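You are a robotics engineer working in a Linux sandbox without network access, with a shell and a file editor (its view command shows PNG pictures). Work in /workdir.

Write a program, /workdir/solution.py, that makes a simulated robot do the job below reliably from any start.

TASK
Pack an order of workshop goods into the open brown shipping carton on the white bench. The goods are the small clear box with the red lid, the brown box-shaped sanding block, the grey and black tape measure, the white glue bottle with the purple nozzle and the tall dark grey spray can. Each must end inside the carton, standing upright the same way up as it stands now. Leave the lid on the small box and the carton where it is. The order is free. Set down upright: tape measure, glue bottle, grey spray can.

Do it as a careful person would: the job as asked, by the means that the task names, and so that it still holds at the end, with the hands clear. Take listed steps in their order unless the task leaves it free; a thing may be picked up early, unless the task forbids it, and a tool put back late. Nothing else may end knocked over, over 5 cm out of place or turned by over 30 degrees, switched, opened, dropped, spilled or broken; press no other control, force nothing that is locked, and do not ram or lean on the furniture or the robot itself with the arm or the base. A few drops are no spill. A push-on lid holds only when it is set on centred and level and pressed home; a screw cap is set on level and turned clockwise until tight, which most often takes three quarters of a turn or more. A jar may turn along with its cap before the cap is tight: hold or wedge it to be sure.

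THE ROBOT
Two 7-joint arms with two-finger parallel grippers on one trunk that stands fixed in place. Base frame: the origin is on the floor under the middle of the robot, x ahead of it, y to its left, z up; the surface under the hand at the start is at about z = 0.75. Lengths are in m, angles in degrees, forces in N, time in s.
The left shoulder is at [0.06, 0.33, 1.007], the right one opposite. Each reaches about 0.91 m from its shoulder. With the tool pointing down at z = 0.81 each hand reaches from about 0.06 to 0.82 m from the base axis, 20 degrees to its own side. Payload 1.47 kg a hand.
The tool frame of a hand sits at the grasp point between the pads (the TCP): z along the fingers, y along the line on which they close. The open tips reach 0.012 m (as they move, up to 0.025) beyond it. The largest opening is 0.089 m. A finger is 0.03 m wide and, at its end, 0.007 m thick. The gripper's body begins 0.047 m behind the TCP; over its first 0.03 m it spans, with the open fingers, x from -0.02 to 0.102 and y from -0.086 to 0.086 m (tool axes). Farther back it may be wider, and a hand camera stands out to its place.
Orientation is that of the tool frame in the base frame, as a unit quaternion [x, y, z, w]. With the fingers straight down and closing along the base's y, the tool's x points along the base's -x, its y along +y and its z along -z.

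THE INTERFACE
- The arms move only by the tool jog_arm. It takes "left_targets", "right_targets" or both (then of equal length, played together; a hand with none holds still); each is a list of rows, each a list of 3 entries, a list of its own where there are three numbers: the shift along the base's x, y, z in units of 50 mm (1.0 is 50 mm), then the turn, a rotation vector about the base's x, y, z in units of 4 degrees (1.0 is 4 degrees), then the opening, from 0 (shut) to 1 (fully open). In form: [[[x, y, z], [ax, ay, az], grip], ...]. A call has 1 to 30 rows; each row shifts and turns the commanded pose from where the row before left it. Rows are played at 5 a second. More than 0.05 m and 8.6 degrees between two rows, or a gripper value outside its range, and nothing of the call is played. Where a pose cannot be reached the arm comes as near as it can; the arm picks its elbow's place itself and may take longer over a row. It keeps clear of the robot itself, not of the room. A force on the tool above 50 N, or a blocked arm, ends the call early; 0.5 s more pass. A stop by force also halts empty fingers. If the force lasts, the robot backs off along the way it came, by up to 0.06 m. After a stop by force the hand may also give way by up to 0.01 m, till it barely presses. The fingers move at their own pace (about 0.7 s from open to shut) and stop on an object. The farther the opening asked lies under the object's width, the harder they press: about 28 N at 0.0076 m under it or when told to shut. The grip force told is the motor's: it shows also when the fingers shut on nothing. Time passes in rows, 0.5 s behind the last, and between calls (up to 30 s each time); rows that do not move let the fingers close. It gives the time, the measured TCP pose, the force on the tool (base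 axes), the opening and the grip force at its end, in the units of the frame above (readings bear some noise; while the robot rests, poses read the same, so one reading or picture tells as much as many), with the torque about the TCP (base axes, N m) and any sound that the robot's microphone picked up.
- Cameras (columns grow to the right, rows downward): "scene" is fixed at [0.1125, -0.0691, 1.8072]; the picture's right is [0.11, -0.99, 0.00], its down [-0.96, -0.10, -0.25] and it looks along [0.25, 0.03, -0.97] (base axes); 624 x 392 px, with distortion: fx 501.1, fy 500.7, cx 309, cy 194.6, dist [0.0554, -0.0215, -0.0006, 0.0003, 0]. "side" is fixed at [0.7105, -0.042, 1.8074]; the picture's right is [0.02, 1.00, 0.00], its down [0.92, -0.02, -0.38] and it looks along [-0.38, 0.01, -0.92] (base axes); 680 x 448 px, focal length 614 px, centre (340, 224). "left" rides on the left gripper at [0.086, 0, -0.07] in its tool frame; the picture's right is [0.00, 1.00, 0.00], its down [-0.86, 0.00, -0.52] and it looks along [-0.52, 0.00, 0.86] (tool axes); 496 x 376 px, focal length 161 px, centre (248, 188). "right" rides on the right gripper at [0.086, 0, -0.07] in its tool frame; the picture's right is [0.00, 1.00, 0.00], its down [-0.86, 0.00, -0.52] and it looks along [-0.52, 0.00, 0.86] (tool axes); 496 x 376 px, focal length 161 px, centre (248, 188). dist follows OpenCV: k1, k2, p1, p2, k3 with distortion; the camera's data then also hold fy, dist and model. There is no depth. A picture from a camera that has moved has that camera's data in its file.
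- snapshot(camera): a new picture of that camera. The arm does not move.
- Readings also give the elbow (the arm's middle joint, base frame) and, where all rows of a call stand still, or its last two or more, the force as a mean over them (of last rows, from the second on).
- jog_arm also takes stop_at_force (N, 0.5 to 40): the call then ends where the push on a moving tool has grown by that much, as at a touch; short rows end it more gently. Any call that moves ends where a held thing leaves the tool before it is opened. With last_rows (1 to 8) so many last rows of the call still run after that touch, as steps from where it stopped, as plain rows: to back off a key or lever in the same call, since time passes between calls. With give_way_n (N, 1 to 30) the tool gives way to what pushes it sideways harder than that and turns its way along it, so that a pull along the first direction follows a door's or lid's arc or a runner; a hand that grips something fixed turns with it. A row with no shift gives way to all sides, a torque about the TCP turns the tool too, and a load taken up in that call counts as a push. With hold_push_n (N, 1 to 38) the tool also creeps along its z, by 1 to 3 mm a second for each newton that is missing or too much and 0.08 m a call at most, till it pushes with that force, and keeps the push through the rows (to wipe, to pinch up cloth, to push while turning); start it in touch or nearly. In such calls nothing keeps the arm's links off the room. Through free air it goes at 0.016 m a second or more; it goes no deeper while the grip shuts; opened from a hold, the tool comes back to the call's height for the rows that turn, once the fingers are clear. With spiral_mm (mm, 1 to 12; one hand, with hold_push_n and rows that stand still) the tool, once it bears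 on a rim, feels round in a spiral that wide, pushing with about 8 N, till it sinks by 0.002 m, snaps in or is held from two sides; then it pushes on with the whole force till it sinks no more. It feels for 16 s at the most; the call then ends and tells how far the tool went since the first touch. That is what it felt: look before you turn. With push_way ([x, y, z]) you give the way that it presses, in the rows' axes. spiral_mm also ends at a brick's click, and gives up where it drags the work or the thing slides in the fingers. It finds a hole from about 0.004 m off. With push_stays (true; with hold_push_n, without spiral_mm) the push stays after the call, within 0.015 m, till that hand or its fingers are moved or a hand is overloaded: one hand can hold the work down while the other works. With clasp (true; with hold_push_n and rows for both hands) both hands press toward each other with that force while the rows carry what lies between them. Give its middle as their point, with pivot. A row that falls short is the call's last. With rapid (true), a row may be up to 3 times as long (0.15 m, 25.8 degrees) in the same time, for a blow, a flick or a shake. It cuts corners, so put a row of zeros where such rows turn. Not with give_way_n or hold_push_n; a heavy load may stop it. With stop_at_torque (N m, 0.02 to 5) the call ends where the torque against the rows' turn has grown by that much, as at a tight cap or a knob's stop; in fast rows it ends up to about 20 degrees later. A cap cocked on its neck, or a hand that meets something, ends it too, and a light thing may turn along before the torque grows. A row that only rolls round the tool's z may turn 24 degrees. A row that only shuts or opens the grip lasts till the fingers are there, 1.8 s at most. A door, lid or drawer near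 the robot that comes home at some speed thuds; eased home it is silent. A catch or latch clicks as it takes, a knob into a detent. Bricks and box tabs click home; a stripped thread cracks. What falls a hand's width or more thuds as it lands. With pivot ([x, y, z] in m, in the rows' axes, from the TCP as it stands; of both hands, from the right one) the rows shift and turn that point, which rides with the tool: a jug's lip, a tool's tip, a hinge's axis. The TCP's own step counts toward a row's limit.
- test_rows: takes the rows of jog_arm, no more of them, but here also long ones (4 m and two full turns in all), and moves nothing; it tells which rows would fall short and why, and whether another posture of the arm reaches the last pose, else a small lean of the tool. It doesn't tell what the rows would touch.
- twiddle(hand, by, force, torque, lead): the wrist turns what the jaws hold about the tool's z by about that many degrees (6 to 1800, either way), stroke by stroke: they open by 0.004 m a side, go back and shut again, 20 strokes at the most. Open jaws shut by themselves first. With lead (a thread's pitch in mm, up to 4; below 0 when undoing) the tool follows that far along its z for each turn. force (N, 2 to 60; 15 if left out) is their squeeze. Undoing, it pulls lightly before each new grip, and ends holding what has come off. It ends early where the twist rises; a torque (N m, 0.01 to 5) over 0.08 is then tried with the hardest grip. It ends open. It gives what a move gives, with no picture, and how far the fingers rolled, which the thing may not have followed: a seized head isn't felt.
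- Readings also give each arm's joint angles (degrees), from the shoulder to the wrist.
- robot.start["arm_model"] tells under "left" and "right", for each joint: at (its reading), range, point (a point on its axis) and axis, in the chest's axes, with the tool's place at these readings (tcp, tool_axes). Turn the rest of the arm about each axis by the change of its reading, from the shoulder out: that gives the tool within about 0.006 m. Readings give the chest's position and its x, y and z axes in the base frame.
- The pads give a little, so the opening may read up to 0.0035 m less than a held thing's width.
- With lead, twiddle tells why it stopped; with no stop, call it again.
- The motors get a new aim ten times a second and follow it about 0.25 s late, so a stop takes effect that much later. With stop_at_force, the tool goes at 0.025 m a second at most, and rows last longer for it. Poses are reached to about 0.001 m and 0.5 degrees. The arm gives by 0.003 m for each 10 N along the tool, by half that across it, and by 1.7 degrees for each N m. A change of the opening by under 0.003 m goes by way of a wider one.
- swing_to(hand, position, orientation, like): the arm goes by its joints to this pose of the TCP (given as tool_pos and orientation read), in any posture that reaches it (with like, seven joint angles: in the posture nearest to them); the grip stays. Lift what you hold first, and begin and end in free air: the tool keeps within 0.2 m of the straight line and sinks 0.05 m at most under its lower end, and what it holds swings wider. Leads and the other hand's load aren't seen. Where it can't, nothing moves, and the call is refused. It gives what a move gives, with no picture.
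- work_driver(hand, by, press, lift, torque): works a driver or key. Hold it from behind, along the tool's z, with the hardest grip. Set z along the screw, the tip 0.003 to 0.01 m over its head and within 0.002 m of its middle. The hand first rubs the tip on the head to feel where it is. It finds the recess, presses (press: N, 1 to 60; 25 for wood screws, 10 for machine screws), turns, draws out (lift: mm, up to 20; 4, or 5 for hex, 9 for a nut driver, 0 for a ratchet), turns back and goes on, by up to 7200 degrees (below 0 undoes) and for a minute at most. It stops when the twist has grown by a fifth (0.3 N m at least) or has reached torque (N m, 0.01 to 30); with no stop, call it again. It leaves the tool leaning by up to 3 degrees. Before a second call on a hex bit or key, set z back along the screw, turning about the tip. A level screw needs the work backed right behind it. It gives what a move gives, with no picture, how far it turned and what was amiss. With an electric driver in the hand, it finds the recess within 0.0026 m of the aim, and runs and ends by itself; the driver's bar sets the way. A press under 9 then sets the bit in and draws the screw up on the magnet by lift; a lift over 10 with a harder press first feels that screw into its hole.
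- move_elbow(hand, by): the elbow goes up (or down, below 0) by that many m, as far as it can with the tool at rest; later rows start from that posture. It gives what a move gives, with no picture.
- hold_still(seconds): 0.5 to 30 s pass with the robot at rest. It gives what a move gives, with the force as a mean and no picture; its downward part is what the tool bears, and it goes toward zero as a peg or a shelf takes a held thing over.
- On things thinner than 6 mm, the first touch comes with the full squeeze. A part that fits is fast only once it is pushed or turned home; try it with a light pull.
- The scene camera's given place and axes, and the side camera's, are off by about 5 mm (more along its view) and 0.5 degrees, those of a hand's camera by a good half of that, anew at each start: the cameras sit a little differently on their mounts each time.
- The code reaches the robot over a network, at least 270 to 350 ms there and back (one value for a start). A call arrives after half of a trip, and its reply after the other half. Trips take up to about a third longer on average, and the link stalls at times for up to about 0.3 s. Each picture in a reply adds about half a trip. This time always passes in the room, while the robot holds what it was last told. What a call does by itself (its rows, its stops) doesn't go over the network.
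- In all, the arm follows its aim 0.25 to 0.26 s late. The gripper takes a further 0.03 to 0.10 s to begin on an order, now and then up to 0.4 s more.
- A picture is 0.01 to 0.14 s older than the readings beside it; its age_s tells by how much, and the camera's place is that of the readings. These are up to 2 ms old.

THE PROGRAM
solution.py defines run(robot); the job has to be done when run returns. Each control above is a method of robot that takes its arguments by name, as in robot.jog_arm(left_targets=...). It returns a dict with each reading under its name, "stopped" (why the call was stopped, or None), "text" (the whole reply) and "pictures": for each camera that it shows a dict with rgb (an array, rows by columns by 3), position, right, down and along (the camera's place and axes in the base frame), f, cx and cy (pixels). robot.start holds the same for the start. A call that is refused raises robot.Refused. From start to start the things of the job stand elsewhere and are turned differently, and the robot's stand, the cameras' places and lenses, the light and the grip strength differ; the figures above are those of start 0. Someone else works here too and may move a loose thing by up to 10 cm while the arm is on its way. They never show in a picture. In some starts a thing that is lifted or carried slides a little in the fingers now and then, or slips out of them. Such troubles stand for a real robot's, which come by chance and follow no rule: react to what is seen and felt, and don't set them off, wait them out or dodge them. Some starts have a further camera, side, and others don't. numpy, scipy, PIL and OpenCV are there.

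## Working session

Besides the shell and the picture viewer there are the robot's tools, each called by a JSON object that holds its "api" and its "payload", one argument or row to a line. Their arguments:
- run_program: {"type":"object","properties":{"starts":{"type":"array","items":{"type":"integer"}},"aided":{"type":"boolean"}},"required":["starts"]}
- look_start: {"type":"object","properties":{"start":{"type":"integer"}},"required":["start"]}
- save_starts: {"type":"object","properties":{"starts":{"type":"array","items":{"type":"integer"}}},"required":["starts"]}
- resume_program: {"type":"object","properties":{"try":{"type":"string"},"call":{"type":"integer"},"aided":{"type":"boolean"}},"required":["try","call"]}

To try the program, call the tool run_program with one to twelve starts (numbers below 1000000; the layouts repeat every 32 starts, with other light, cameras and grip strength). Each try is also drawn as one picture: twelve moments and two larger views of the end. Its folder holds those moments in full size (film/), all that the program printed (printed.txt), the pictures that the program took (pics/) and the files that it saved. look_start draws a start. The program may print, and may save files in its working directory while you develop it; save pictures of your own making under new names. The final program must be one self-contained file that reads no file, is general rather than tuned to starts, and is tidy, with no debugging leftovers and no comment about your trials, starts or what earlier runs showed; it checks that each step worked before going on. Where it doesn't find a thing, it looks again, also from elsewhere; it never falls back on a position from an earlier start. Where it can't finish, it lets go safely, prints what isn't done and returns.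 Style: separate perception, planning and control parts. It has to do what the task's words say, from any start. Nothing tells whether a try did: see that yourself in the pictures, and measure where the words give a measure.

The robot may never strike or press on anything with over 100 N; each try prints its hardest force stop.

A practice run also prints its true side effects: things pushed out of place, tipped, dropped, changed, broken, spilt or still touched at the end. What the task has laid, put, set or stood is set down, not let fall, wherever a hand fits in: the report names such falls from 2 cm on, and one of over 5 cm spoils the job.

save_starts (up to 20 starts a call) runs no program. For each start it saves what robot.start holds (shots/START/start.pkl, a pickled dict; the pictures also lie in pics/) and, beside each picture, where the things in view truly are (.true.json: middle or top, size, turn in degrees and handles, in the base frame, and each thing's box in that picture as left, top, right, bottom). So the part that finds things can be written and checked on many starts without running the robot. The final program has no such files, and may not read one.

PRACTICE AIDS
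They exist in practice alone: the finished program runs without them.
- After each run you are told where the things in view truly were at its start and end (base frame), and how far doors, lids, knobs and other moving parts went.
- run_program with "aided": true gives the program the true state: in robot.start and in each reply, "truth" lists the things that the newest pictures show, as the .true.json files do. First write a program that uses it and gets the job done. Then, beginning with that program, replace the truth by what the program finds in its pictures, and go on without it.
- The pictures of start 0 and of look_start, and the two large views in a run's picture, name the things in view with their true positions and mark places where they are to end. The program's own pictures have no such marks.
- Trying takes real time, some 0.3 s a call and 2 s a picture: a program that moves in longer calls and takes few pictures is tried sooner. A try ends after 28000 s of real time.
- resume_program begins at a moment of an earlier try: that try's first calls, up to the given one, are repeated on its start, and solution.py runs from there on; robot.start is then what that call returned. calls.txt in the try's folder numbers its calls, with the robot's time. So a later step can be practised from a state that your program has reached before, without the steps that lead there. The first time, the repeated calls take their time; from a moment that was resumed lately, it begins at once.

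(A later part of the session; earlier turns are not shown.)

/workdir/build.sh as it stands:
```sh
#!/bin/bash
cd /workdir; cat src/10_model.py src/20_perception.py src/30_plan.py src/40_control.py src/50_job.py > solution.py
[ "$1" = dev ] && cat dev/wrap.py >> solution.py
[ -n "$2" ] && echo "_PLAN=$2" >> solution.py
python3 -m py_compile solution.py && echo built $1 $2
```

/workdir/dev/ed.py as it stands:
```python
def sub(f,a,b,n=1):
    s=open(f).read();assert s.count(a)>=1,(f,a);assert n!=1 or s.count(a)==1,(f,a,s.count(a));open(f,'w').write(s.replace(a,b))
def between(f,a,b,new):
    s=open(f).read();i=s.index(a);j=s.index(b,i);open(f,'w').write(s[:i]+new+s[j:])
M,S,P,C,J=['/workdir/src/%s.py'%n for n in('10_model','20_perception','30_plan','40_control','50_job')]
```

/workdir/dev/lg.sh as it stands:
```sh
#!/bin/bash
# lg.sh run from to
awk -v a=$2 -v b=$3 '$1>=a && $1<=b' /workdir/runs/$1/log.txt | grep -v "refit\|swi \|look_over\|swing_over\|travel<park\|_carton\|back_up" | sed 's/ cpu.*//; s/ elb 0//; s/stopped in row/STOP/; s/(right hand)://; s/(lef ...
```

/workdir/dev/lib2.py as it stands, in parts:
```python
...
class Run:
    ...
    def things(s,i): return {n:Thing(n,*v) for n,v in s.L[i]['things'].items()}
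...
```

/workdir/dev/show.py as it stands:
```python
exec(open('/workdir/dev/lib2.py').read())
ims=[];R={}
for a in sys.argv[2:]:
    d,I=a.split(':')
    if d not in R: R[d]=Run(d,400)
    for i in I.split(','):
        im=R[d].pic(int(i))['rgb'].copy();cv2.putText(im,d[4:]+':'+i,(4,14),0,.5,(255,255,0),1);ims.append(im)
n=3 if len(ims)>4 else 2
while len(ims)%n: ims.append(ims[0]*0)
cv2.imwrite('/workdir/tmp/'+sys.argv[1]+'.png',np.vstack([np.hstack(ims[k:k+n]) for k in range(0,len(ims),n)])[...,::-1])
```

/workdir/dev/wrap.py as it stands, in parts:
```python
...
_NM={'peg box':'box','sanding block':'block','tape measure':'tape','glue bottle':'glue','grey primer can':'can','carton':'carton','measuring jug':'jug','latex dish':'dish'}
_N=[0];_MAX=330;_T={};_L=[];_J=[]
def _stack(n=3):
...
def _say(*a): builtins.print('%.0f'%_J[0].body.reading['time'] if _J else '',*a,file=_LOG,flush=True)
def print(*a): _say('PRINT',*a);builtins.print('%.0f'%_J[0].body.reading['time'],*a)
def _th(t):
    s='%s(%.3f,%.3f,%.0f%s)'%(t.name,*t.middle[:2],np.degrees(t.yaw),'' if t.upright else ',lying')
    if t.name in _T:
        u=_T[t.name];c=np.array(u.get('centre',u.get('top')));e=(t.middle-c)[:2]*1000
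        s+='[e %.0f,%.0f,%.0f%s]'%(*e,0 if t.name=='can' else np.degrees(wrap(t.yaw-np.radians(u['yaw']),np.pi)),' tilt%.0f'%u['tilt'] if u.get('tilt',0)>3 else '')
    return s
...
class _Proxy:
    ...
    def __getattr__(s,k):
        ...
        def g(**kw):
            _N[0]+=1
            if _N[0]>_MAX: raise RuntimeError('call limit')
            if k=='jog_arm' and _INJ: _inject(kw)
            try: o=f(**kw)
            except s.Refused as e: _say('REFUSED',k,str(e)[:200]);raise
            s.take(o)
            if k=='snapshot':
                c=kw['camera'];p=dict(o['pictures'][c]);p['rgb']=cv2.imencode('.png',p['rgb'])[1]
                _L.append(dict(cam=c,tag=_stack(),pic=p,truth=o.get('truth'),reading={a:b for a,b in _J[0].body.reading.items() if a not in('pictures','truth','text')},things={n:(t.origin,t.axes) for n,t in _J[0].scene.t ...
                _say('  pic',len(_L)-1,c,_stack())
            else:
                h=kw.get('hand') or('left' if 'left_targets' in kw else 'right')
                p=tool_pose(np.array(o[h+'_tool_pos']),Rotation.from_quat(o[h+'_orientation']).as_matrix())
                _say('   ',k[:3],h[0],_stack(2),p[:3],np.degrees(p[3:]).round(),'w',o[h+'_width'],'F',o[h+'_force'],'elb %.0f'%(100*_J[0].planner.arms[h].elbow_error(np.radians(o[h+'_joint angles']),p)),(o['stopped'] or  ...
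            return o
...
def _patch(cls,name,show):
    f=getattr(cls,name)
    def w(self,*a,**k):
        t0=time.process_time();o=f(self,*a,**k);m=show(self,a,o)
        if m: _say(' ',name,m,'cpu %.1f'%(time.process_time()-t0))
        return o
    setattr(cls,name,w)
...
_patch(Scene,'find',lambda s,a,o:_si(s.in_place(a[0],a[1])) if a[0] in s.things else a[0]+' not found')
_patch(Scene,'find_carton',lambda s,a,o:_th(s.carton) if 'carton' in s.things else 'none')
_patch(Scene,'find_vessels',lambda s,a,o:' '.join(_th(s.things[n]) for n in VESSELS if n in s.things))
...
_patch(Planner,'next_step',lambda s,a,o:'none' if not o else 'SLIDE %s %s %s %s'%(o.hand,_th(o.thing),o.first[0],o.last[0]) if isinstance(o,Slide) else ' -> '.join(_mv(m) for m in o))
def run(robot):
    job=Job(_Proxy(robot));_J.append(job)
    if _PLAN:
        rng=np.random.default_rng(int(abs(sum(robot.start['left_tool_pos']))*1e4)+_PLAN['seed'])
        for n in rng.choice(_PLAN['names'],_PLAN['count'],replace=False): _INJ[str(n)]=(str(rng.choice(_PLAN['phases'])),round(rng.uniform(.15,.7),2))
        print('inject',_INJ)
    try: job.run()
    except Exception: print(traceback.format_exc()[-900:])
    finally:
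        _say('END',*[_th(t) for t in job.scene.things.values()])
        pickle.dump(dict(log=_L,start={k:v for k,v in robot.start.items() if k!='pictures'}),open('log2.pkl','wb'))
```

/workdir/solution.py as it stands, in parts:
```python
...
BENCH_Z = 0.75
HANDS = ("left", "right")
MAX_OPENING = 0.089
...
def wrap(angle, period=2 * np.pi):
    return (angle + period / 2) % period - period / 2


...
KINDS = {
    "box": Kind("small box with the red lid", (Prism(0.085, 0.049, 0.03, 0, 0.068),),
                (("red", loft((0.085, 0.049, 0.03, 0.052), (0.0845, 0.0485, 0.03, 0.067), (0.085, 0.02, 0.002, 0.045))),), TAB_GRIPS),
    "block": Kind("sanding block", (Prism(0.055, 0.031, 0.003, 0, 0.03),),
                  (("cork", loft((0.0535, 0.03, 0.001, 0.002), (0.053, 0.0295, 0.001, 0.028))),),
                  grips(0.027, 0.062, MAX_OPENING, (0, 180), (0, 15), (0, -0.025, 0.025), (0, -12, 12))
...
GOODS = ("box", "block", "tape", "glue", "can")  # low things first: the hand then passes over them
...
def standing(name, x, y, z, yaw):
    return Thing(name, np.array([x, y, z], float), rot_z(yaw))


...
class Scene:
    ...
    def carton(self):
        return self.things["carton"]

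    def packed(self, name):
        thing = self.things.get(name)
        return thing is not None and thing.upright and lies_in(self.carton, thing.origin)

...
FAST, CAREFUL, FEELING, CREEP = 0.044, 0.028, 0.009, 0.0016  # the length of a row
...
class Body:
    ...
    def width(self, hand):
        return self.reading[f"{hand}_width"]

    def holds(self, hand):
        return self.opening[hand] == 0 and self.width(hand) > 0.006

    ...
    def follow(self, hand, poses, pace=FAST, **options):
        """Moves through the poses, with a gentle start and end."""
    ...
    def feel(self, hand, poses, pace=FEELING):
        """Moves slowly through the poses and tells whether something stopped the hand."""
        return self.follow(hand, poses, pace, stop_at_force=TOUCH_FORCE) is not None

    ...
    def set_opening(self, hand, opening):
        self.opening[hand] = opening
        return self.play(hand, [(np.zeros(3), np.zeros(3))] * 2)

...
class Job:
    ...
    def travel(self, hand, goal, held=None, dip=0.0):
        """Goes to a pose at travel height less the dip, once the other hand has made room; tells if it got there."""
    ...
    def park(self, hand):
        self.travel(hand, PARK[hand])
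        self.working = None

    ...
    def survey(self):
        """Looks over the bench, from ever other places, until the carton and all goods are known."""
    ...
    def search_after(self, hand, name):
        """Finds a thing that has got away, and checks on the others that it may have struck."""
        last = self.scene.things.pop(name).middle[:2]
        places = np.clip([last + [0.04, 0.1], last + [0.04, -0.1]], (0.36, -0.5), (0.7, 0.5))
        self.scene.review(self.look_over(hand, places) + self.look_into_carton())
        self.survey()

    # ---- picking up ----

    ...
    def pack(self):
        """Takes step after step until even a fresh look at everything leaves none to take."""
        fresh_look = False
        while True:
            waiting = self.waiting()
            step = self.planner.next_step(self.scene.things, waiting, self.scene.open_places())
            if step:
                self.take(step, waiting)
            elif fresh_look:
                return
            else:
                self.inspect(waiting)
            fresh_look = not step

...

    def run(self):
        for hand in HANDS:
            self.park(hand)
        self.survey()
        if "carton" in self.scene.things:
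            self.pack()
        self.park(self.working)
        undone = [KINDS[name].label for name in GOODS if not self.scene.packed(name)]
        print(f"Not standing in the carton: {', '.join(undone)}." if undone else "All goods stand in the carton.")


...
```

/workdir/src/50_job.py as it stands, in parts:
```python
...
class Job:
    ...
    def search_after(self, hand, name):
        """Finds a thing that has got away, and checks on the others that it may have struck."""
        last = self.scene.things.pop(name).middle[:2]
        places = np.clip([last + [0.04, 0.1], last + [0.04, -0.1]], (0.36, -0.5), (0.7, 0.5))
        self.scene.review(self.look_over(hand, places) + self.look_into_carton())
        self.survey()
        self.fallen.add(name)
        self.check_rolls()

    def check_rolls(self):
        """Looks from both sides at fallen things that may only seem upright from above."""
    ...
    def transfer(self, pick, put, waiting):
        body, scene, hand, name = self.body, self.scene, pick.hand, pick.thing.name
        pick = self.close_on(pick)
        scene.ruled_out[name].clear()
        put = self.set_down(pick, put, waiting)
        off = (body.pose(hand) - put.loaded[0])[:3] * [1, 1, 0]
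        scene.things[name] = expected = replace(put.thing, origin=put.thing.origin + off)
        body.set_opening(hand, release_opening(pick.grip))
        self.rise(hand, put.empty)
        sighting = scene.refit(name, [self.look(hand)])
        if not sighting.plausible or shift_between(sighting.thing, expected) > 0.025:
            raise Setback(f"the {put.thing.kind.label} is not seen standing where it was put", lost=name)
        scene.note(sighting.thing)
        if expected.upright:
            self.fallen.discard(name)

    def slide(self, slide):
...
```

```bash
cd /workdir && python3 - <<'E'
exec(open('/workdir/dev/ed.py').read())
sub(J,'''        self.fallen.add(name)
        self.check_rolls()
''','''        self.fallen.add(name)
''')
sub(J,'''        self.survey()
        self.check_rolls()
''','''        self.survey()
''')
sub(J,'''        if expected.upright:
            self.fallen.discard(name)
''','')
sub(J,'''        while True:
            waiting = self.waiting()
''','''        while True:
            self.check_rolls()
            waiting = self.waiting()
''')
between(J,"    def run(self):","def run(robot):",'''    def let_go(self, hand):
        """Sets down whatever the hand still holds, on what lies right below it."""
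        if self.body.holds(hand):
            pose = self.body.pose(hand)
            self.body.feel(hand, [np.r_[pose[:2], BENCH_Z, pose[3:]]])
            self.body.set_opening(hand, min(self.body.width(hand) + 0.015, MAX_OPENING))

    def run(self):
        try:
            for hand in HANDS:
                self.park(hand)
            self.survey()
            if "carton" in self.scene.things:
                self.pack()
            else:
                print("The carton was not found.")
        except Exception as error:  # whatever went wrong, the hands still have to come clear
            print(f"Giving up: {error!r}.")
        if self.working:
            self.let_go(self.working)
            self.park(self.working)
        undone = [KINDS[name].label for name in GOODS if not self.scene.packed(name)]
        print(f"Not standing in the carton: {', '.join(undone)}." if undone else "All goods stand in the carton.")


''')
sub('/workdir/dev/wrap.py',"def print(*a): _say('PRINT',*a);","def print(*a):\n    if a[0].startswith('Giving up'): a=a+(traceback.format_exc()[-900:],)\n    _say('PRINT',*a);")
sub('/workdir/dev/wrap.py',"raise RuntimeError('call limit')","raise SystemExit('call limit')")
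sub('/workdir/dev/wrap.py',"_MAX=330","_MAX=420")
sub('/workdir/dev/wrap.py',"    except Exception: print(traceback","    except (Exception,SystemExit): print(traceback")
sub('/workdir/dev/wrap.py',"_patch(Scene,'find_carton'","_patch(Scene,'tell_roll',lambda s,a,o:_th(s.things[a[0]])+' %d views'%len(a[1]))\n_patch(Planner,'dip',lambda s,a,o:str(o) if o else '')\n_patch(Scene,'find_carton'")
E
cat > dev/e10.py <<'E'

def run(robot):
    job=Job(_Proxy(robot));_J.append(job);b=job.body;P=job.planner;h='right'
    try:
        for hand in HANDS: job.park(hand)
        job.survey()
        t=_T['tape'];t=standing('tape',*t['centre'][:2],BENCH_Z,np.radians(t['yaw']));way=1 if t.origin[0]>0.39 else -1
        b.opening[h]=0.06;hd=t.yaw if abs(wrap(t.yaw+np.pi/2))<np.pi/2 else t.yaw+np.pi
        l0,l1=np.radians([-45,55])[::way];d=np.r_[np.cos(hd),np.sin(hd)]
        def at(l,z): return np.r_[t.origin[:2]-0.008*np.sin(l)*d,BENCH_Z+z,hd,l]
        job.travel(h,at(l0,0.3));b.follow(h,[at(l0,0.12)]);b.feel(h,[at(l0,0.045)]);b.set_opening(h,0)
        b.follow(h,[at(l0,0.1),at(l1,0.1)],CAREFUL);b.feel(h,[at(l1,0.03)],0.003);b.set_opening(h,0.06);b.follow(h,[at(l1,0.3)])
        job.search_after(h,'tape');print('tape tilt',_T['tape']['tilt'])
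        job.pack();job.park(job.working);print('tape tilt',_T['tape']['tilt'])
    except (Exception,SystemExit): print(traceback.format_exc()[-900:])
    finally: pickle.dump(dict(log=_L,start={k:v for k,v in robot.start.items() if k!='pictures'}),open('log2.pkl','wb'))
E
./build.sh dev; cat dev/e10.py >> solution.py
```

```text
built dev
```

{"api": "run_program", "payload": {
  "starts": [18,29],
  "aided": true
}}

```text
start 18: the program ran to its end; ended at 503 s after 161 calls; force stops 0; side effects: none; picture: runs/022_start18/film.png
truly, at the start (base frame, m): peg box middle [0.35, -0.34, 0.78], turned -90.0 degrees; carton top [0.696, -0.222, 0.756], turned 179.0 degrees; sanding block middle [0.395, -0.179, 0.765], turned -136.0 degrees; tape measure middle [0.391, 0.065, 0.783], turned 135.0 degrees; glue bottle middle [0.536, 0.237, 0.837], turned -70.0 degrees; grey primer can middle [0.394, 0.348, 0.857], turned 168.0 degrees; lid middle [0.35, -0.34, 0.809], turned -90.0 degrees; measuring jug middle [0.685, 0.24, 0.822], turned -30.0 degrees; open cardboard box middle [0.694, -0.219, 0.86], turned 179.0 degrees; latex dish middle [0.7, 0.065, 0.775], turned -90.0 degrees; tiny coir wisp middle [0.266, -0.448, 0.754]; pale coir ply middle [0.415, -0.529, 0.752], its own corners [[0.246, -0.465, 0.752], [0.249, -0.564, 0.752], [0.582, -0.626, 0.752], [0.587, -0.443, 0.752]], 100% lying open; long coir sheet middle [0.425, -0.529, 0.751], its own corners [[0.226, -0.464, 0.751], [0.228, -0.564, 0.751], [0.622, -0.626, 0.751], [0.629, -0.446, 0.751]], 100% lying open
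truly, at the end (base frame, m): peg box middle [0.754, -0.18, 0.786], turned -165.0 degrees; carton top [0.701, -0.229, 0.756], turned -180.0 degrees; sanding block middle [0.628, -0.279, 0.771], turned -120.0 degrees; tape measure middle [0.804, -0.288, 0.789], turned 135.0 degrees; glue bottle middle [0.719, -0.295, 0.843], turned -160.0 degrees; grey primer can middle [0.61, -0.176, 0.863], turned -159.0 degrees; narrow coir offcut middle [0.305, -0.682, 0.753], its own corners [[0.263, -0.677, 0.753], [0.275, -0.709, 0.753], [0.343, -0.685, 0.753], [0.339, -0.658, 0.753]], 100% lying open; pointed coir offcut middle [0.267, -0.682, 0.751], its own corners [[0.189, -0.684, 0.751], [0.189, -0.69, 0.751], [0.347, -0.683, 0.751], [0.342, -0.654, 0.751]], 100% lying open; pale coir ply middle [0.415, -0.529, 0.752], its own corners [[0.246, -0.465, 0.752], [0.249, -0.564, 0.752], [0.582, -0.626, 0.752], [0.587, -0.443, 0.752]], 100% lying open; tiny coir wisp middle [0.266, -0.448, 0.754]; long coir sheet middle [0.425, -0.529, 0.751], its own corners [[0.226, -0.464, 0.751], [0.228, -0.564, 0.751], [0.622, -0.626, 0.751], [0.629, -0.446, 0.751]], 100% lying open; coir fluff middle [0.237, -0.783, 0.758]; shaggy coir mat middle [0.367, -0.768, 0.751], its own corners [[0.171, -0.732, 0.748], [0.178, -0.805, 0.749], [0.558, -0.811, 0.752], [0.563, -0.726, 0.752]], 100% lying open
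129 tape tilt 1
502 tape tilt 1

start 29: the program ran to its end; ended at 503 s after 162 calls; force stops 0; side effects: none; picture: runs/022_start29/film.png
truly, at the start (base frame, m): peg box middle [0.35, -0.34, 0.78], turned -90.0 degrees; carton top [0.654, -0.212, 0.756], turned 96.0 degrees; sanding block middle [0.402, -0.153, 0.765], turned 128.0 degrees; tape measure middle [0.363, 0.005, 0.783], turned 41.0 degrees; glue bottle middle [0.413, 0.391, 0.837], turned -166.0 degrees; grey primer can middle [0.384, 0.245, 0.857], turned 93.0 degrees; lid middle [0.35, -0.34, 0.809], turned -90.0 degrees; open cardboard box middle [0.657, -0.21, 0.86], turned 96.0 degrees; measuring jug middle [0.685, 0.24, 0.822], turned -30.0 degrees; latex dish middle [0.7, 0.065, 0.775], turned -90.0 degrees; long coir sheet middle [0.425, -0.529, 0.751], its own corners [[0.226, -0.464, 0.751], [0.228, -0.564, 0.751], [0.622, -0.626, 0.751], [0.629, -0.446, 0.751]], 100% lying open; pale coir ply middle [0.415, -0.529, 0.752], its own corners [[0.246, -0.465, 0.752], [0.249, -0.564, 0.752], [0.582, -0.626, 0.752], [0.587, -0.443, 0.752]], 100% lying open; tiny coir wisp middle [0.266, -0.448, 0.754]
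truly, at the end (base frame, m): peg box middle [0.617, -0.269, 0.786], turned -99.0 degrees; sanding block middle [0.673, -0.12, 0.771], turned 126.0 degrees; tape measure middle [0.721, -0.288, 0.789], turned 156.0 degrees; glue bottle middle [0.587, -0.121, 0.843], turned -55.0 degrees; grey primer can middle [0.73, -0.221, 0.863], turned 86.0 degrees; narrow coir offcut middle [0.305, -0.682, 0.753], its own corners [[0.263, -0.677, 0.753], [0.275, -0.709, 0.753], [0.343, -0.685, 0.753], [0.339, -0.658, 0.753]], 100% lying open; pointed coir offcut middle [0.267, -0.682, 0.751], its own corners [[0.189, -0.684, 0.751], [0.189, -0.69, 0.751], [0.347, -0.683, 0.751], [0.342, -0.654, 0.751]], 100% lying open; tiny coir wisp middle [0.266, -0.448, 0.754]; pale coir ply middle [0.415, -0.529, 0.752], its own corners [[0.246, -0.465, 0.752], [0.249, -0.564, 0.752], [0.582, -0.626, 0.752], [0.587, -0.443, 0.752]], 100% lying open; long coir sheet middle [0.425, -0.529, 0.751], its own corners [[0.226, -0.464, 0.751], [0.228, -0.564, 0.751], [0.622, -0.626, 0.751], [0.629, -0.446, 0.751]], 100% lying open; coir fluff middle [0.237, -0.783, 0.758]; shaggy coir mat middle [0.367, -0.768, 0.751], its own corners [[0.171, -0.732, 0.748], [0.178, -0.805, 0.749], [0.558, -0.811, 0.752], [0.563, -0.726, 0.752]], 100% lying open
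130 tape tilt 1
503 tape tilt 1
```

```bash
cd /workdir; dev/lg.sh 022_start18 45 175 190 | grep -v "nearby\|find " | head -40; echo; grep -n "force\|STOP" runs/022_start18/log.txt | cut -c1-170 | tail -12
```

```text
56 find_vessels jug(0.673,0.247,0)[e -12,7,30] dish(0.699,0.067,0)[e -1,2,-90]
87 jog r travel<run [0.395 0.062 1.048] [-45. -45.] w 0.06 F [-0.8, 0.7, -1.3] 
89 jog r run<<module> [0.394 0.059 0.87 ] [-45. -45.] w 0.06 F [0.8, 0.4, -1.5] elb 1 
91 jog r run<<module> [0.396 0.061 0.797] [-45. -45.] w 0.06 F [0.9, -0.1, -0.1] elb 1 
95 jog r set_opening<run [0.396 0.061 0.797] [-45. -45.] w 0.0319 F [-0.2, 0.6, 0.3] elb 1 
97 jog r run<<module> [0.393 0.064 0.851] [-45. -30.] w 0.0004 F [0.1, 0.1, -0.3] STOP 8 the held thing left the tool; the comma
100 jog r run<<module> [0.393 0.064 0.841] [-45. -18.] w 0.0004 F [0.2, -0.7, -0.6] STOP 6 force
102 jog r set_opening<run [0.394 0.064 0.841] [-45. -18.] w 0.0601 F [-0.2, 0.0, 0.7] 
104 jog r run<<module> [0.387 0.069 1.05 ] [-45. 55.] w 0.0601 F [0.2, -0.4, 0.6] elb 1 
129 PRINT tape tilt 1
149 jog l travel<check_rolls [0.386 0.075 1.042] [-137. -29.] w 0.0887 F [0.2, 0.3, 0.7] 
151 jog l check_rolls<pack [0.385 0.073 0.889] [-137. -29.] w 0.0887 F [-0.4, 0.0, 0.7] 
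158 pic 10 left check_rolls<pack<run
158 jog l rise<check_rolls [0.386 0.074 1.041] [-137. -29.] w 0.0887 F [-0.9, 0.1, -0.3] 
167 jog l travel<check_rolls [0.386 0.073 1.042] [ 43. -29.] w 0.0887 F [-0.4, -0.2, 0.3] 
169 jog l check_rolls<pack [0.386 0.073 0.889] [ 43. -29.] w 0.0887 F [0.3, -0.1, 0.2] 

42:100     jog r run<<module> [0.393 0.064 0.841] [-45. -18.] w 0.0004 F [0.2, -0.7, -0.6] elb 0 stopped in row 6 (right hand): the force on the tool changed by as muc
108:237     jog r touch_down<lower [ 0.663 -0.205  0.816] [15.  0.] w 0.05 F [0.7, 1.0, 0.2] elb 4 stopped in row 19 (right hand): the force on the tool changed by as mu
135:293     jog r touch_down<lower [ 0.629 -0.279  0.791] [60. -0.] w 0.062 F [0.5, 1.0, 0.6] elb 2 stopped in row 13 (right hand): the force on the tool changed by as mu
136:296     jog r touch_down<lower [ 0.628 -0.279  0.791] [60.  0.] w 0.062 F [0.4, 0.1, 1.1] elb 2 stopped in row 4 (right hand): the force on the tool changed by as muc
163:353     jog r touch_down<lower [ 0.803 -0.287  0.809] [-45.  30.] w 0.0324 F [-0.2, 0.1, -1.7] elb 3 stopped in row 16 (right hand): the force on the tool changed by 
164:357     jog r touch_down<lower [ 0.803 -0.288  0.809] [-45.  30.] w 0.0324 F [0.0, 0.3, -2.1] elb 3 stopped in row 4 (right hand): the force on the tool changed by as
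193:416     jog r touch_down<lower [ 0.72  -0.296  0.913] [-60.  15.] w 0.0292 F [-0.3, 0.0, -0.9] elb 4 stopped in row 16 (right hand): the force on the tool changed by 
220:470     jog r touch_down<lower [ 0.61  -0.177  0.945] [120.  30.] w 0.0512 F [0.6, -0.2, -1.6] elb 2 stopped in row 13 (right hand): the force on the tool changed by 
221:473     jog r touch_down<lower [ 0.609 -0.177  0.945] [120.  30.] w 0.0512 F [-0.4, 0.7, -2.4] elb 2 stopped in row 4 (right hand): the force on the tool changed by a
```

```bash
cd /workdir && python3 - <<'E'
exec(open('/workdir/dev/lib2.py').read())
for d in ['022_start18','022_start29']:
    R=Run(d,400);last=None
    for i,e in enumerate(R.L):
        c=e['T']['carton'];k=(tuple(c.get('top',c.get('centre'))[:2]),c['yaw'])
        if k!=last: print(d,i,e['tag'],k);last=k
E
dev/lg.sh 022_start29 45 110 190 | grep -v "nearby\|find " | head -14
```

```text
022_start18 0 look_over<survey<run ((0.696, -0.222), 179.0)
022_start18 6 look_over<search_after<run ((0.701, -0.229), -180.0)
022_start29 0 look_over<survey<run ((0.654, -0.212), 96.0)
54 find_vessels jug(0.672,0.247,0)[e -13,7,30] dish(0.699,0.065,0)[e -1,0,-90]
87 jog r travel<run [ 0.343 -0.015 1.09 ] [-139. 55.] w 0.06 F [0.7, 0.1, 0.0] row 3 (row 3: the arm would meet the robot's body; short by 0.014 m and 0.0 degr
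88 jog r run<<module> [0.368 0.008 0.868] [-139. 55.] w 0.06 F [-0.2, 0.7, 0.5] elb 2 
91 jog r run<<module> [0.369 0.011 0.797] [-139. 55.] w 0.06 F [-0.1, -0.1, 0.1] elb 2 
95 jog r set_opening<run [0.369 0.011 0.797] [-139. 55.] w 0.0322 F [-0.5, 0.3, 0.6] elb 2 
96 jog r run<<module> [0.368 0.007 0.851] [-139. 40.] w 0.0 F [0.2, 0.4, 1.4] elb 3 STOP 8 the held thing left the tool; the comma
99 jog r run<<module> [0.367 0.007 0.846] [-139. 32.] w 0.0 F [0.2, 0.3, 1.2] elb 17 STOP 5 force
101 jog r set_opening<run [0.367 0.007 0.845] [-139. 32.] w 0.0595 F [0.2, 0.5, 1.1] elb 17 
103 jog r run<<module> [0.358 0. 1.05 ] [-139. -45.] w 0.0595 F [0.7, -0.6, 0.0] elb 20 
```

{"api": "run_program", "payload": {
  "starts": [38],
  "aided": true
}}

```text
start 38: the program ran to its end; ended at 730 s after 242 calls; force stops 0; side effects: none; picture: runs/023_start38/film.png
truly, at the start (base frame, m): peg box middle [0.35, -0.34, 0.78], turned -90.0 degrees; carton top [0.671, -0.213, 0.756], turned 174.0 degrees; sanding block middle [0.355, -0.2, 0.765], turned 11.0 degrees; tape measure middle [0.395, 0.007, 0.783], turned 67.0 degrees; glue bottle middle [0.477, 0.378, 0.837], turned -17.0 degrees; grey primer can middle [0.373, 0.257, 0.857], turned 167.0 degrees; lid middle [0.35, -0.34, 0.809], turned -90.0 degrees; open cardboard box middle [0.669, -0.21, 0.86], turned 174.0 degrees; measuring jug middle [0.685, 0.24, 0.822], turned -30.0 degrees; tiny coir wisp middle [0.266, -0.448, 0.754]; pale coir ply middle [0.415, -0.529, 0.752], its own corners [[0.246, -0.465, 0.752], [0.249, -0.564, 0.752], [0.582, -0.626, 0.752], [0.587, -0.443, 0.752]], 100% lying open; long coir sheet middle [0.425, -0.529, 0.751], its own corners [[0.226,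 -0.464, 0.751], [0.228, -0.564, 0.751], [0.622, -0.626, 0.751], [0.629, -0.446, 0.751]], 100% lying open; latex dish middle [0.7, 0.065, 0.775], turned -90.0 degrees
truly, at the end (base frame, m): peg box middle [0.606, -0.249, 0.786], turned 9.0 degrees; carton top [0.671, -0.213, 0.756], turned 174.0 degrees; sanding block middle [0.736, -0.169, 0.771], turned -96.0 degrees; tape measure middle [0.595, -0.145, 0.789], turned 114.0 degrees; glue bottle middle [0.746, -0.287, 0.843], turned -64.0 degrees; grey primer can middle [0.666, -0.146, 0.863], turned 155.0 degrees; narrow coir offcut middle [0.305, -0.682, 0.753], its own corners [[0.263, -0.677, 0.753], [0.275, -0.709, 0.753], [0.343, -0.685, 0.753], [0.339, -0.658, 0.753]], 100% lying open; pointed coir offcut middle [0.267, -0.682, 0.751], its own corners [[0.189, -0.684, 0.751], [0.189, -0.69, 0.751], [0.347, -0.683, 0.751], [0.342, -0.654, 0.751]], 100% lying open; pale coir ply middle [0.415, -0.529, 0.752], its own corners [[0.246, -0.465, 0.752], [0.249, -0.564, 0.752], [0.582, -0.626, 0.752], [0.587, -0.443, 0.752]], 100% lying open; tiny coir wisp middle [0.266, -0.448, 0.754]; long coir sheet middle [0.425, -0.529, 0.751], its own corners [[0.226, -0.464, 0.751], [0.228, -0.564, 0.751], [0.622, -0.626, 0.751], [0.629, -0.446, 0.751]], 100% lying open; coir fluff middle [0.237, -0.783, 0.758]; shaggy coir mat middle [0.367, -0.768, 0.751], its own corners [[0.171, -0.732, 0.748], [0.178, -0.805, 0.749], [0.558, -0.811, 0.752], [0.563, -0.726, 0.752]], 100% lying open
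127 tape tilt 103
352 Looking again: the tape measure is not seen standing where it was put.
509 Looking again: this grip on the glue bottle lacks room.
563 Looking again: the glue bottle slipped out of the fingers.
730 tape tilt 1
```

```bash
cd /workdir && dev/lg.sh 023_start38 127 640 200 | grep -v "nearby \(box\|block\|can\)\|reach_down\|travel<hover\| pic \|check_rolls<\|<check_rolls" | grep -n "" | awk -F: '$1<=2 || $1>=24' | cut -d: -f2- | head -70; grep -n "refit tape" runs/023_start38/log.txt | sed -n 1,30p | cut -c1-110
```

```text
127 find tape(0.394,-0.001,73)[e -2,-5,9 tilt103] q0.62 c2.8
127 nearby glue(0.473,0.377,-179)[e -4,-1,18] q0.29 c2.1
299 next_step left tape(0.395,0.005,-106,lying)[e -1,1,10 tilt103] room 25 lean 57 pose [ 0.397 0.014 0.792 1.284 -0.785] -> left tape(0.430,0.040,60)[e 34,36,-4 tilt103] room 25 lean 57 pose [0.425 0
313 nearby tape(0.396,0.005,-109,lying)[e 0,1,7 tilt103] q0.64 c0.4
323 nearby tape(0.399,0.008,-109,lying)[e 3,4,7 tilt103] q0.71 c1.0
328 has_moved False tape(0.398,0.006,-110,lying)[e 2,2,6 tilt103] q0.73 c1.0
328 jog l set_opening<close_on [0.402 0.015 0.792] [ 70. -45.] w 0.0319 F [-1.1, 0.1, 2.7] elb 1 
331 dip 0.21
331 jog l rise<set_down [0.401 0.014 0.854] [ 70. -45.] w 0.0319 F [0.1, -0.5, -2.5] 
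333 jog l travel<set_down [0.416 0.019 0.846] [60. 57.] w 0.0319 F [0.0, 1.5, -2.6] 
339 jog l touch_down<lower [0.42 0.023 0.813] [60. 57.] w 0.0319 F [-0.2, -0.8, -2.5] 
342 jog l touch_down<lower [0.425 0.03 0.785] [60. 58.] w 0.0319 F [0.1, -0.3, -1.6] STOP 23 force
347 jog l set_opening<transfer [0.425 0.03 0.785] [60. 57.] w 0.0463 F [0.0, -0.8, 0.0] 
349 jog l rise<transfer [0.417 0.017 1.056] [60. 57.] w 0.0463 F [-1.2, -0.1, -0.6] 
352 PRINT Looking again: the tape measure is not seen standing where it was put.
378 find tape(0.451,0.074,63)[e -1,-2,2] q0.65 c3.3
378 nearby glue(0.478,0.379,175)[e 1,1,12] q0.30 c1.7
425 tell_roll tape(0.451,0.074,63)[e -1,-2,2] 2 views
425 next_step right tape(0.451,0.074,63)[e -1,-2,2] room 25 lean 0 pose [ 0.445 0.061 0.798 -2.033 0. ] -> right tape(0.594,-0.145,114)[e 142,-221,53] room 15 lean 0 pose [ 0.6 -0.159 0.804 5.137 0. ]
441 nearby tape(0.453,0.077,62)[e 1,1,1] q0.61 c1.0
451 nearby tape(0.452,0.076,62)[e 0,-0,1] q0.72 c1.0
456 has_moved False tape(0.452,0.076,62)[e 0,-0,1] q0.74 c1.0
456 jog r set_opening<close_on [0.445 0.062 0.798] [-118. -0.] w 0.0319 F [0.4, 0.5, 0.7] 
458 jog r rise<set_down [0.445 0.062 1.063] [-118. 0.] w 0.0319 F [-0.5, 0.4, -2.8] 
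462 jog r travel<set_down [ 0.601 -0.159 1.062] [-66. 0.] w 0.0319 F [0.3, 0.0, -3.4] elb 1 
465 jog r touch_down<lower [ 0.599 -0.159 0.825] [-66. 0.] w 0.0319 F [-0.6, -0.3, -2.6] elb 1 
476 jog r touch_down<lower [ 0.601 -0.159 0.805] [-66. 0.] w 0.0319 F [0.3, 0.8, -1.5] elb 1 STOP 18 force
481 jog r set_opening<transfer [ 0.601 -0.159 0.805] [-66. 0.] w 0.0462 F [-0.4, -0.3, 0.4] elb 1 
482 jog r rise<transfer [ 0.601 -0.159 1.062] [-66. -0.] w 0.0462 F [0.6, 0.5, -0.7] elb 1 
486 next_step right glue(0.473,0.377,178)[e -4,-1,15] room 25 lean 30 pose [0.473 0.377 0.904 1.019 0.524] -> right glue(0.747,-0.275,84)[e 270,-653,-79] room 16 lean 30 pose [ 0.747 -0.275 0.91 5.661
494 nearby glue(0.475,0.378,169)[e -2,0,6] q0.43 c0.8
505 nearby glue(0.476,0.378,164)[e -1,0,1] q0.47 c0.8
505 jog r rise<close_on [0.427 0.297 1.169] [58. 30.] w 0.0637 F [0.3, 0.1, -1.0] 
509 PRINT Looking again: this grip on the glue bottle lacks room.
509 next_step left glue(0.476,0.378,163)[e -1,0,-0] room 25 lean 30 pose [0.488 0.375 0.85 2.841 0.524] -> left glue(0.430,0.040,180)[e -47,-338,17] room 25 lean 30 pose [0.442 0.04 0.85 3.142 0.524]
522 nearby glue(0.478,0.377,162)[e 1,-1,-1] q0.45 c0.8
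532 nearby glue(0.479,0.378,166)[e 2,-0,3] q0.48 c0.8
538 has_moved False glue(0.478,0.377,160)[e 1,-1,-3] q0.64 c0.5
538 jog l set_opening<close_on [0.489 0.374 0.851] [160. 30.] w 0.0411 F [-1.2, 1.2, -0.1] 
541 dip 0.08
541 jog l rise<set_down [0.49 0.372 1.035] [160. 30.] w 0.0411 F [-0.4, -0.6, -1.6] 
544 jog l travel<set_down [0.469 0.239 1.034] [22. 30.] w 0.0411 F [-1.0, -0.4, -2.4] 
550 jog l travel<set_down [0.449 0.102 1.035] [-119. 30.] w 0.0411 F [-0.2, 1.0, -2.4] elb 15 
557 jog l travel<set_down [0.44 0.043 1.035] [-180. 30.] w 0.0 F [1.2, -0.4, 0.5] elb 15 STOP 14 the held thing left the tool; the comma
561 mov l raise_elbow<travel [0.44 0.043 1.035] [-180. 30.] w 0.0 F [0.5, -1.0, 0.0] elb 7 row 1
563 PRINT Looking again: the glue bottle slipped out of the fingers.
589 nearby tape(0.594,-0.142,114)[e -1,3,0] q0.62 c3.0
589 find glue(0.431,0.052,13)[e -0,-1,-4] q0.52 c2.5
589 next_step right glue(0.431,0.052,13)[e -0,-1,-4] room 25 lean -35 pose [ 0.419 0.05 0.85 -2.919 -0.611] -> right glue(0.746,-0.286,-66)[e 315,-339,-83] room 21 lean -35 pose [ 0.741 -0.275 0.856 8
607 nearby glue(0.430,0.051,14)[e -1,-2,-3] q0.50 c0.6
617 nearby glue(0.426,0.051,21)[e -5,-2,4] q0.51 c0.8
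623 has_moved False glue(0.429,0.051,17)[e -2,-2,-0] q0.19 c0.8
623 jog r set_opening<close_on [0.418 0.048 0.85 ] [-163. -35.] w 0.0415 F [0.2, -0.9, 0.7] 
626 jog r rise<set_down [0.417 0.047 1.114] [-163. -35.] w 0.0415 F [0.6, -0.2, -1.7] 
629 jog r travel<set_down [ 0.726 -0.28 1.116] [114. -35.] w 0.0415 F [0.0, -0.5, -3.0] elb 2 
634 jog r touch_down<lower [ 0.742 -0.275 0.878] [114. -35.] w 0.0415 F [0.3, 0.5, -1.8] elb 4 
82:174   refit tape(0.394,0.004,75)[e -2,-0,11 tilt103] q0.52 c2.0 cpu 0.0
153:313   refit tape(0.396,0.005,-109,lying)[e 0,1,7 tilt103] q0.64 c0.4 cpu 0.0
157:323   refit tape(0.399,0.008,-109,lying)[e 3,4,7 tilt103] q0.71 c1.0 cpu 0.0
159:323   refit tape(0.398,0.006,-110,lying)[e 2,2,6 tilt103] q0.69 c1.4 cpu 0.0
174:352   refit tape(0.451,0.075,63)[e -1,-1,2] q0.62 c1.0 cpu 0.0
214:425   refit tape(0.450,0.076,63)[e -2,0,2] q0.70 c2.0 cpu 0.0
223:441   refit tape(0.453,0.077,62)[e 1,1,1] q0.61 c1.0 cpu 0.0
227:451   refit tape(0.452,0.076,62)[e 0,-0,1] q0.72 c1.0 cpu 0.0
229:451   refit tape(0.452,0.076,62)[e 0,-0,1] q0.72 c2.0 cpu 0.0
232:456   refit tape(0.451,0.075,64)[e -1,-1,3] q0.64 c1.0 cpu 0.0
244:486   refit tape(0.591,-0.143,110)[e -4,2,-4] q0.54 c1.0 cpu 0.0
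304:589   refit tape(0.594,-0.142,114)[e -1,3,0] q0.62 c3.0 cpu 0.0
373:720   refit tape(0.595,-0.142,115)[e 0,3,1] q0.43 c2.0 cpu 0.0
```

```bash
cd /workdir && grep -E " 3(3|4|5)[0-9]\.[0-9] s" runs/023_start38/calls.txt; cat > solution.py <<'E'
import numpy as np
def run(robot):
    def show(tag,cam='left'):
        o=robot.snapshot(camera=cam)
        print(tag,[(np.round(t.get('centre',t.get('top')),4).tolist(),t.get('tilt'),t.get('yaw')) for t in o['truth'] if 'tape' in t['name']])
    def jog(rows,**k):
        o=robot.jog_arm(left_targets=rows,**k);print(o['left_tool_pos'],o['left_width'],o['left_force'],o['stopped'])
    show('above')
    for i in range(4):
        jog([[[0.005*.5/.05/5,0.005*.87/.05/5,-0.008/.05/5],[0,0,0],0]]*5 if i<2 else [[[0,0,-0.008/.05/5],[0,0,0],0]]*5,stop_at_force=3.0);show('down%d'%i)
    g=0.047/0.089
    jog([[[0,0,0],[0,0,0],g]]*2);show('open')
E
```

```text
109 330.6 s jog_arm
110 333.0 s jog_arm
111 338.7 s jog_arm
112 339.1 s snapshot
113 341.9 s jog_arm
114 347.4 s jog_arm
115 349.0 s jog_arm
116 352.2 s jog_arm
117 352.6 s snapshot
118 354.6 s jog_arm
119 358.0 s swing_to
120 359.6 s jog_arm
```

```bash
cd /workdir && cat > solution.py <<'E'
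import numpy as np
def run(robot):
    def show(tag,cam='left'):
        o=robot.snapshot(camera=cam)
        print(tag,[(np.round(t.get('centre',t.get('top')),4).tolist(),t.get('tilt'),t.get('yaw')) for t in o['truth'] if 'tape' in t['name']])
    def jog(rows,**k):
        o=robot.jog_arm(left_targets=rows,**k);print(o['left_tool_pos'],o['left_width'],o['left_force'],o['stopped'])
    show('touched')
    g=0.047/0.089
    jog([[[0,0,0],[0,0,0],g]]*2);show('open')
    jog([[[0,0,0.2],[0,0,0],g]]*2);show('up')
E
python3 dev/show.py a 023_start38:$(grep -E "^3(2[89]|3[0-9]|5[0-9]) +pic" runs/023_start38/log.txt | awk '{print $3}' | head -3 | paste -sd,); python3 - <<'E'
exec(open('/workdir/dev/lib2.py').read())
R=Run('023_start38',400)
for i,e in enumerate(R.L):
    if 325<e['reading']['time']<380: t=e['T']['tape'];print(i,e['tag'],t['centre'],t['yaw'],t['tilt'],e['reading']['left_tool_pos'])
E
```

```text
24 close_on<transfer<take [0.396, 0.004, 0.784] -116.0 103 [0.4018, 0.0152, 0.7924]
25 place_is_free<set_down<transfer [0.442, 0.065, 0.845] 61.0 2 [0.4165, 0.0188, 0.8463]
26 transfer<take<pack [0.452, 0.076, 0.783] 61.0 1 [0.4171, 0.0169, 1.056]
27 look_over<search_after<take [0.452, 0.076, 0.783] 61.0 1 [0.4182, 0.1623, 1.1408]
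28 look_over<search_after<take [0.452, 0.076, 0.783] 61.0 1 [0.4299, -0.0207, 1.1404]
29 look_over<look_into_carton<search_after [0.452, 0.076, 0.783] 61.0 1 [0.3006, 0.6003, 1.1396]
30 look_over<look_into_carton<search_after [0.452, 0.076, 0.783] 61.0 1 [0.3006, 0.6003, 1.1396]
```

{"api": "resume_program", "payload": {
  "try": "023_start38",
  "call": 114,
  "aided": true
}}

```text
start 38: the program ran to its end; ended at 352 s after 5 calls; force stops 0; side effects: none; picture: runs/024_start38/film.png
truly, at the start (base frame, m): peg box middle [0.35, -0.34, 0.78], turned -90.0 degrees; carton top [0.671, -0.213, 0.756], turned 174.0 degrees; sanding block middle [0.355, -0.2, 0.765], turned 11.0 degrees; tape measure middle [0.395, 0.007, 0.783], turned 67.0 degrees; glue bottle middle [0.477, 0.378, 0.837], turned -17.0 degrees; grey primer can middle [0.373, 0.257, 0.857], turned 167.0 degrees; lid middle [0.35, -0.34, 0.809], turned -90.0 degrees; open cardboard box middle [0.669, -0.21, 0.86], turned 174.0 degrees; measuring jug middle [0.685, 0.24, 0.822], turned -30.0 degrees; tiny coir wisp middle [0.266, -0.448, 0.754]; pale coir ply middle [0.415, -0.529, 0.752], its own corners [[0.246, -0.465, 0.752], [0.249, -0.564, 0.752], [0.582, -0.626, 0.752], [0.587, -0.443, 0.752]], 100% lying open; long coir sheet middle [0.425, -0.529, 0.751], its own corners [[0.226, -0.464, 0.751], [0.228, -0.564, 0.751], [0.622, -0.626, 0.751], [0.629, -0.446, 0.751]], 100% lying open; latex dish middle [0.7, 0.065, 0.775], turned -90.0 degrees
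truly, at the end (base frame, m): carton top [0.671, -0.213, 0.756], turned 174.0 degrees; sanding block middle [0.736, -0.169, 0.771], turned -96.0 degrees; tape measure middle [0.452, 0.076, 0.783], turned 61.0 degrees; glue bottle middle [0.477, 0.378, 0.837], turned -17.0 degrees; grey primer can middle [0.373, 0.257, 0.857], turned 167.0 degrees; latex dish middle [0.7, 0.065, 0.775], turned -90.0 degrees; measuring jug middle [0.685, 0.24, 0.822], turned -30.0 degrees; lid middle [0.606, -0.249, 0.815], turned 9.0 degrees; open cardboard box middle [0.669, -0.21, 0.86], turned 174.0 degrees; narrow coir offcut middle [0.305, -0.682, 0.753], its own corners [[0.263, -0.677, 0.753], [0.275, -0.709, 0.753], [0.343, -0.685, 0.753], [0.339, -0.658, 0.753]], 100% lying open; pointed coir offcut middle [0.267, -0.682, 0.751], its own corners [[0.189, -0.684, 0.751], [0.189, -0.69, 0.751], [0.347, -0.683, 0.751], [0.342, -0.654, 0.751]], 100% lying open; pale coir ply middle [0.415, -0.529, 0.752], its own corners [[0.246, -0.465, 0.752], [0.249, -0.564, 0.752], [0.582, -0.626, 0.752], [0.587, -0.443, 0.752]], 100% lying open; tiny coir wisp middle [0.266, -0.448, 0.754]; long coir sheet middle [0.425, -0.529, 0.751], its own corners [[0.226, -0.464, 0.751], [0.228, -0.564, 0.751], [0.622, -0.626, 0.751], [0.629, -0.446, 0.751]], 100% lying open; coir fluff middle [0.237, -0.783, 0.758]; shaggy coir mat middle [0.367, -0.768, 0.751], its own corners [[0.171, -0.732, 0.748], [0.178, -0.805, 0.749], [0.558, -0.811, 0.752], [0.563, -0.726, 0.752]], 100% lying open
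touched [([0.451, 0.076, 0.784], 1, 61.0)]
[0.425, 0.0302, 0.7844] 0.0464 [0.1, 0.3, 0.8] None
open [([0.452, 0.076, 0.783], 1, 61.0)]
[0.4253, 0.0312, 0.8048] 0.0464 [-0.8, 0.7, -1.0] None
up [([0.452, 0.076, 0.783], 1, 61.0)]
```

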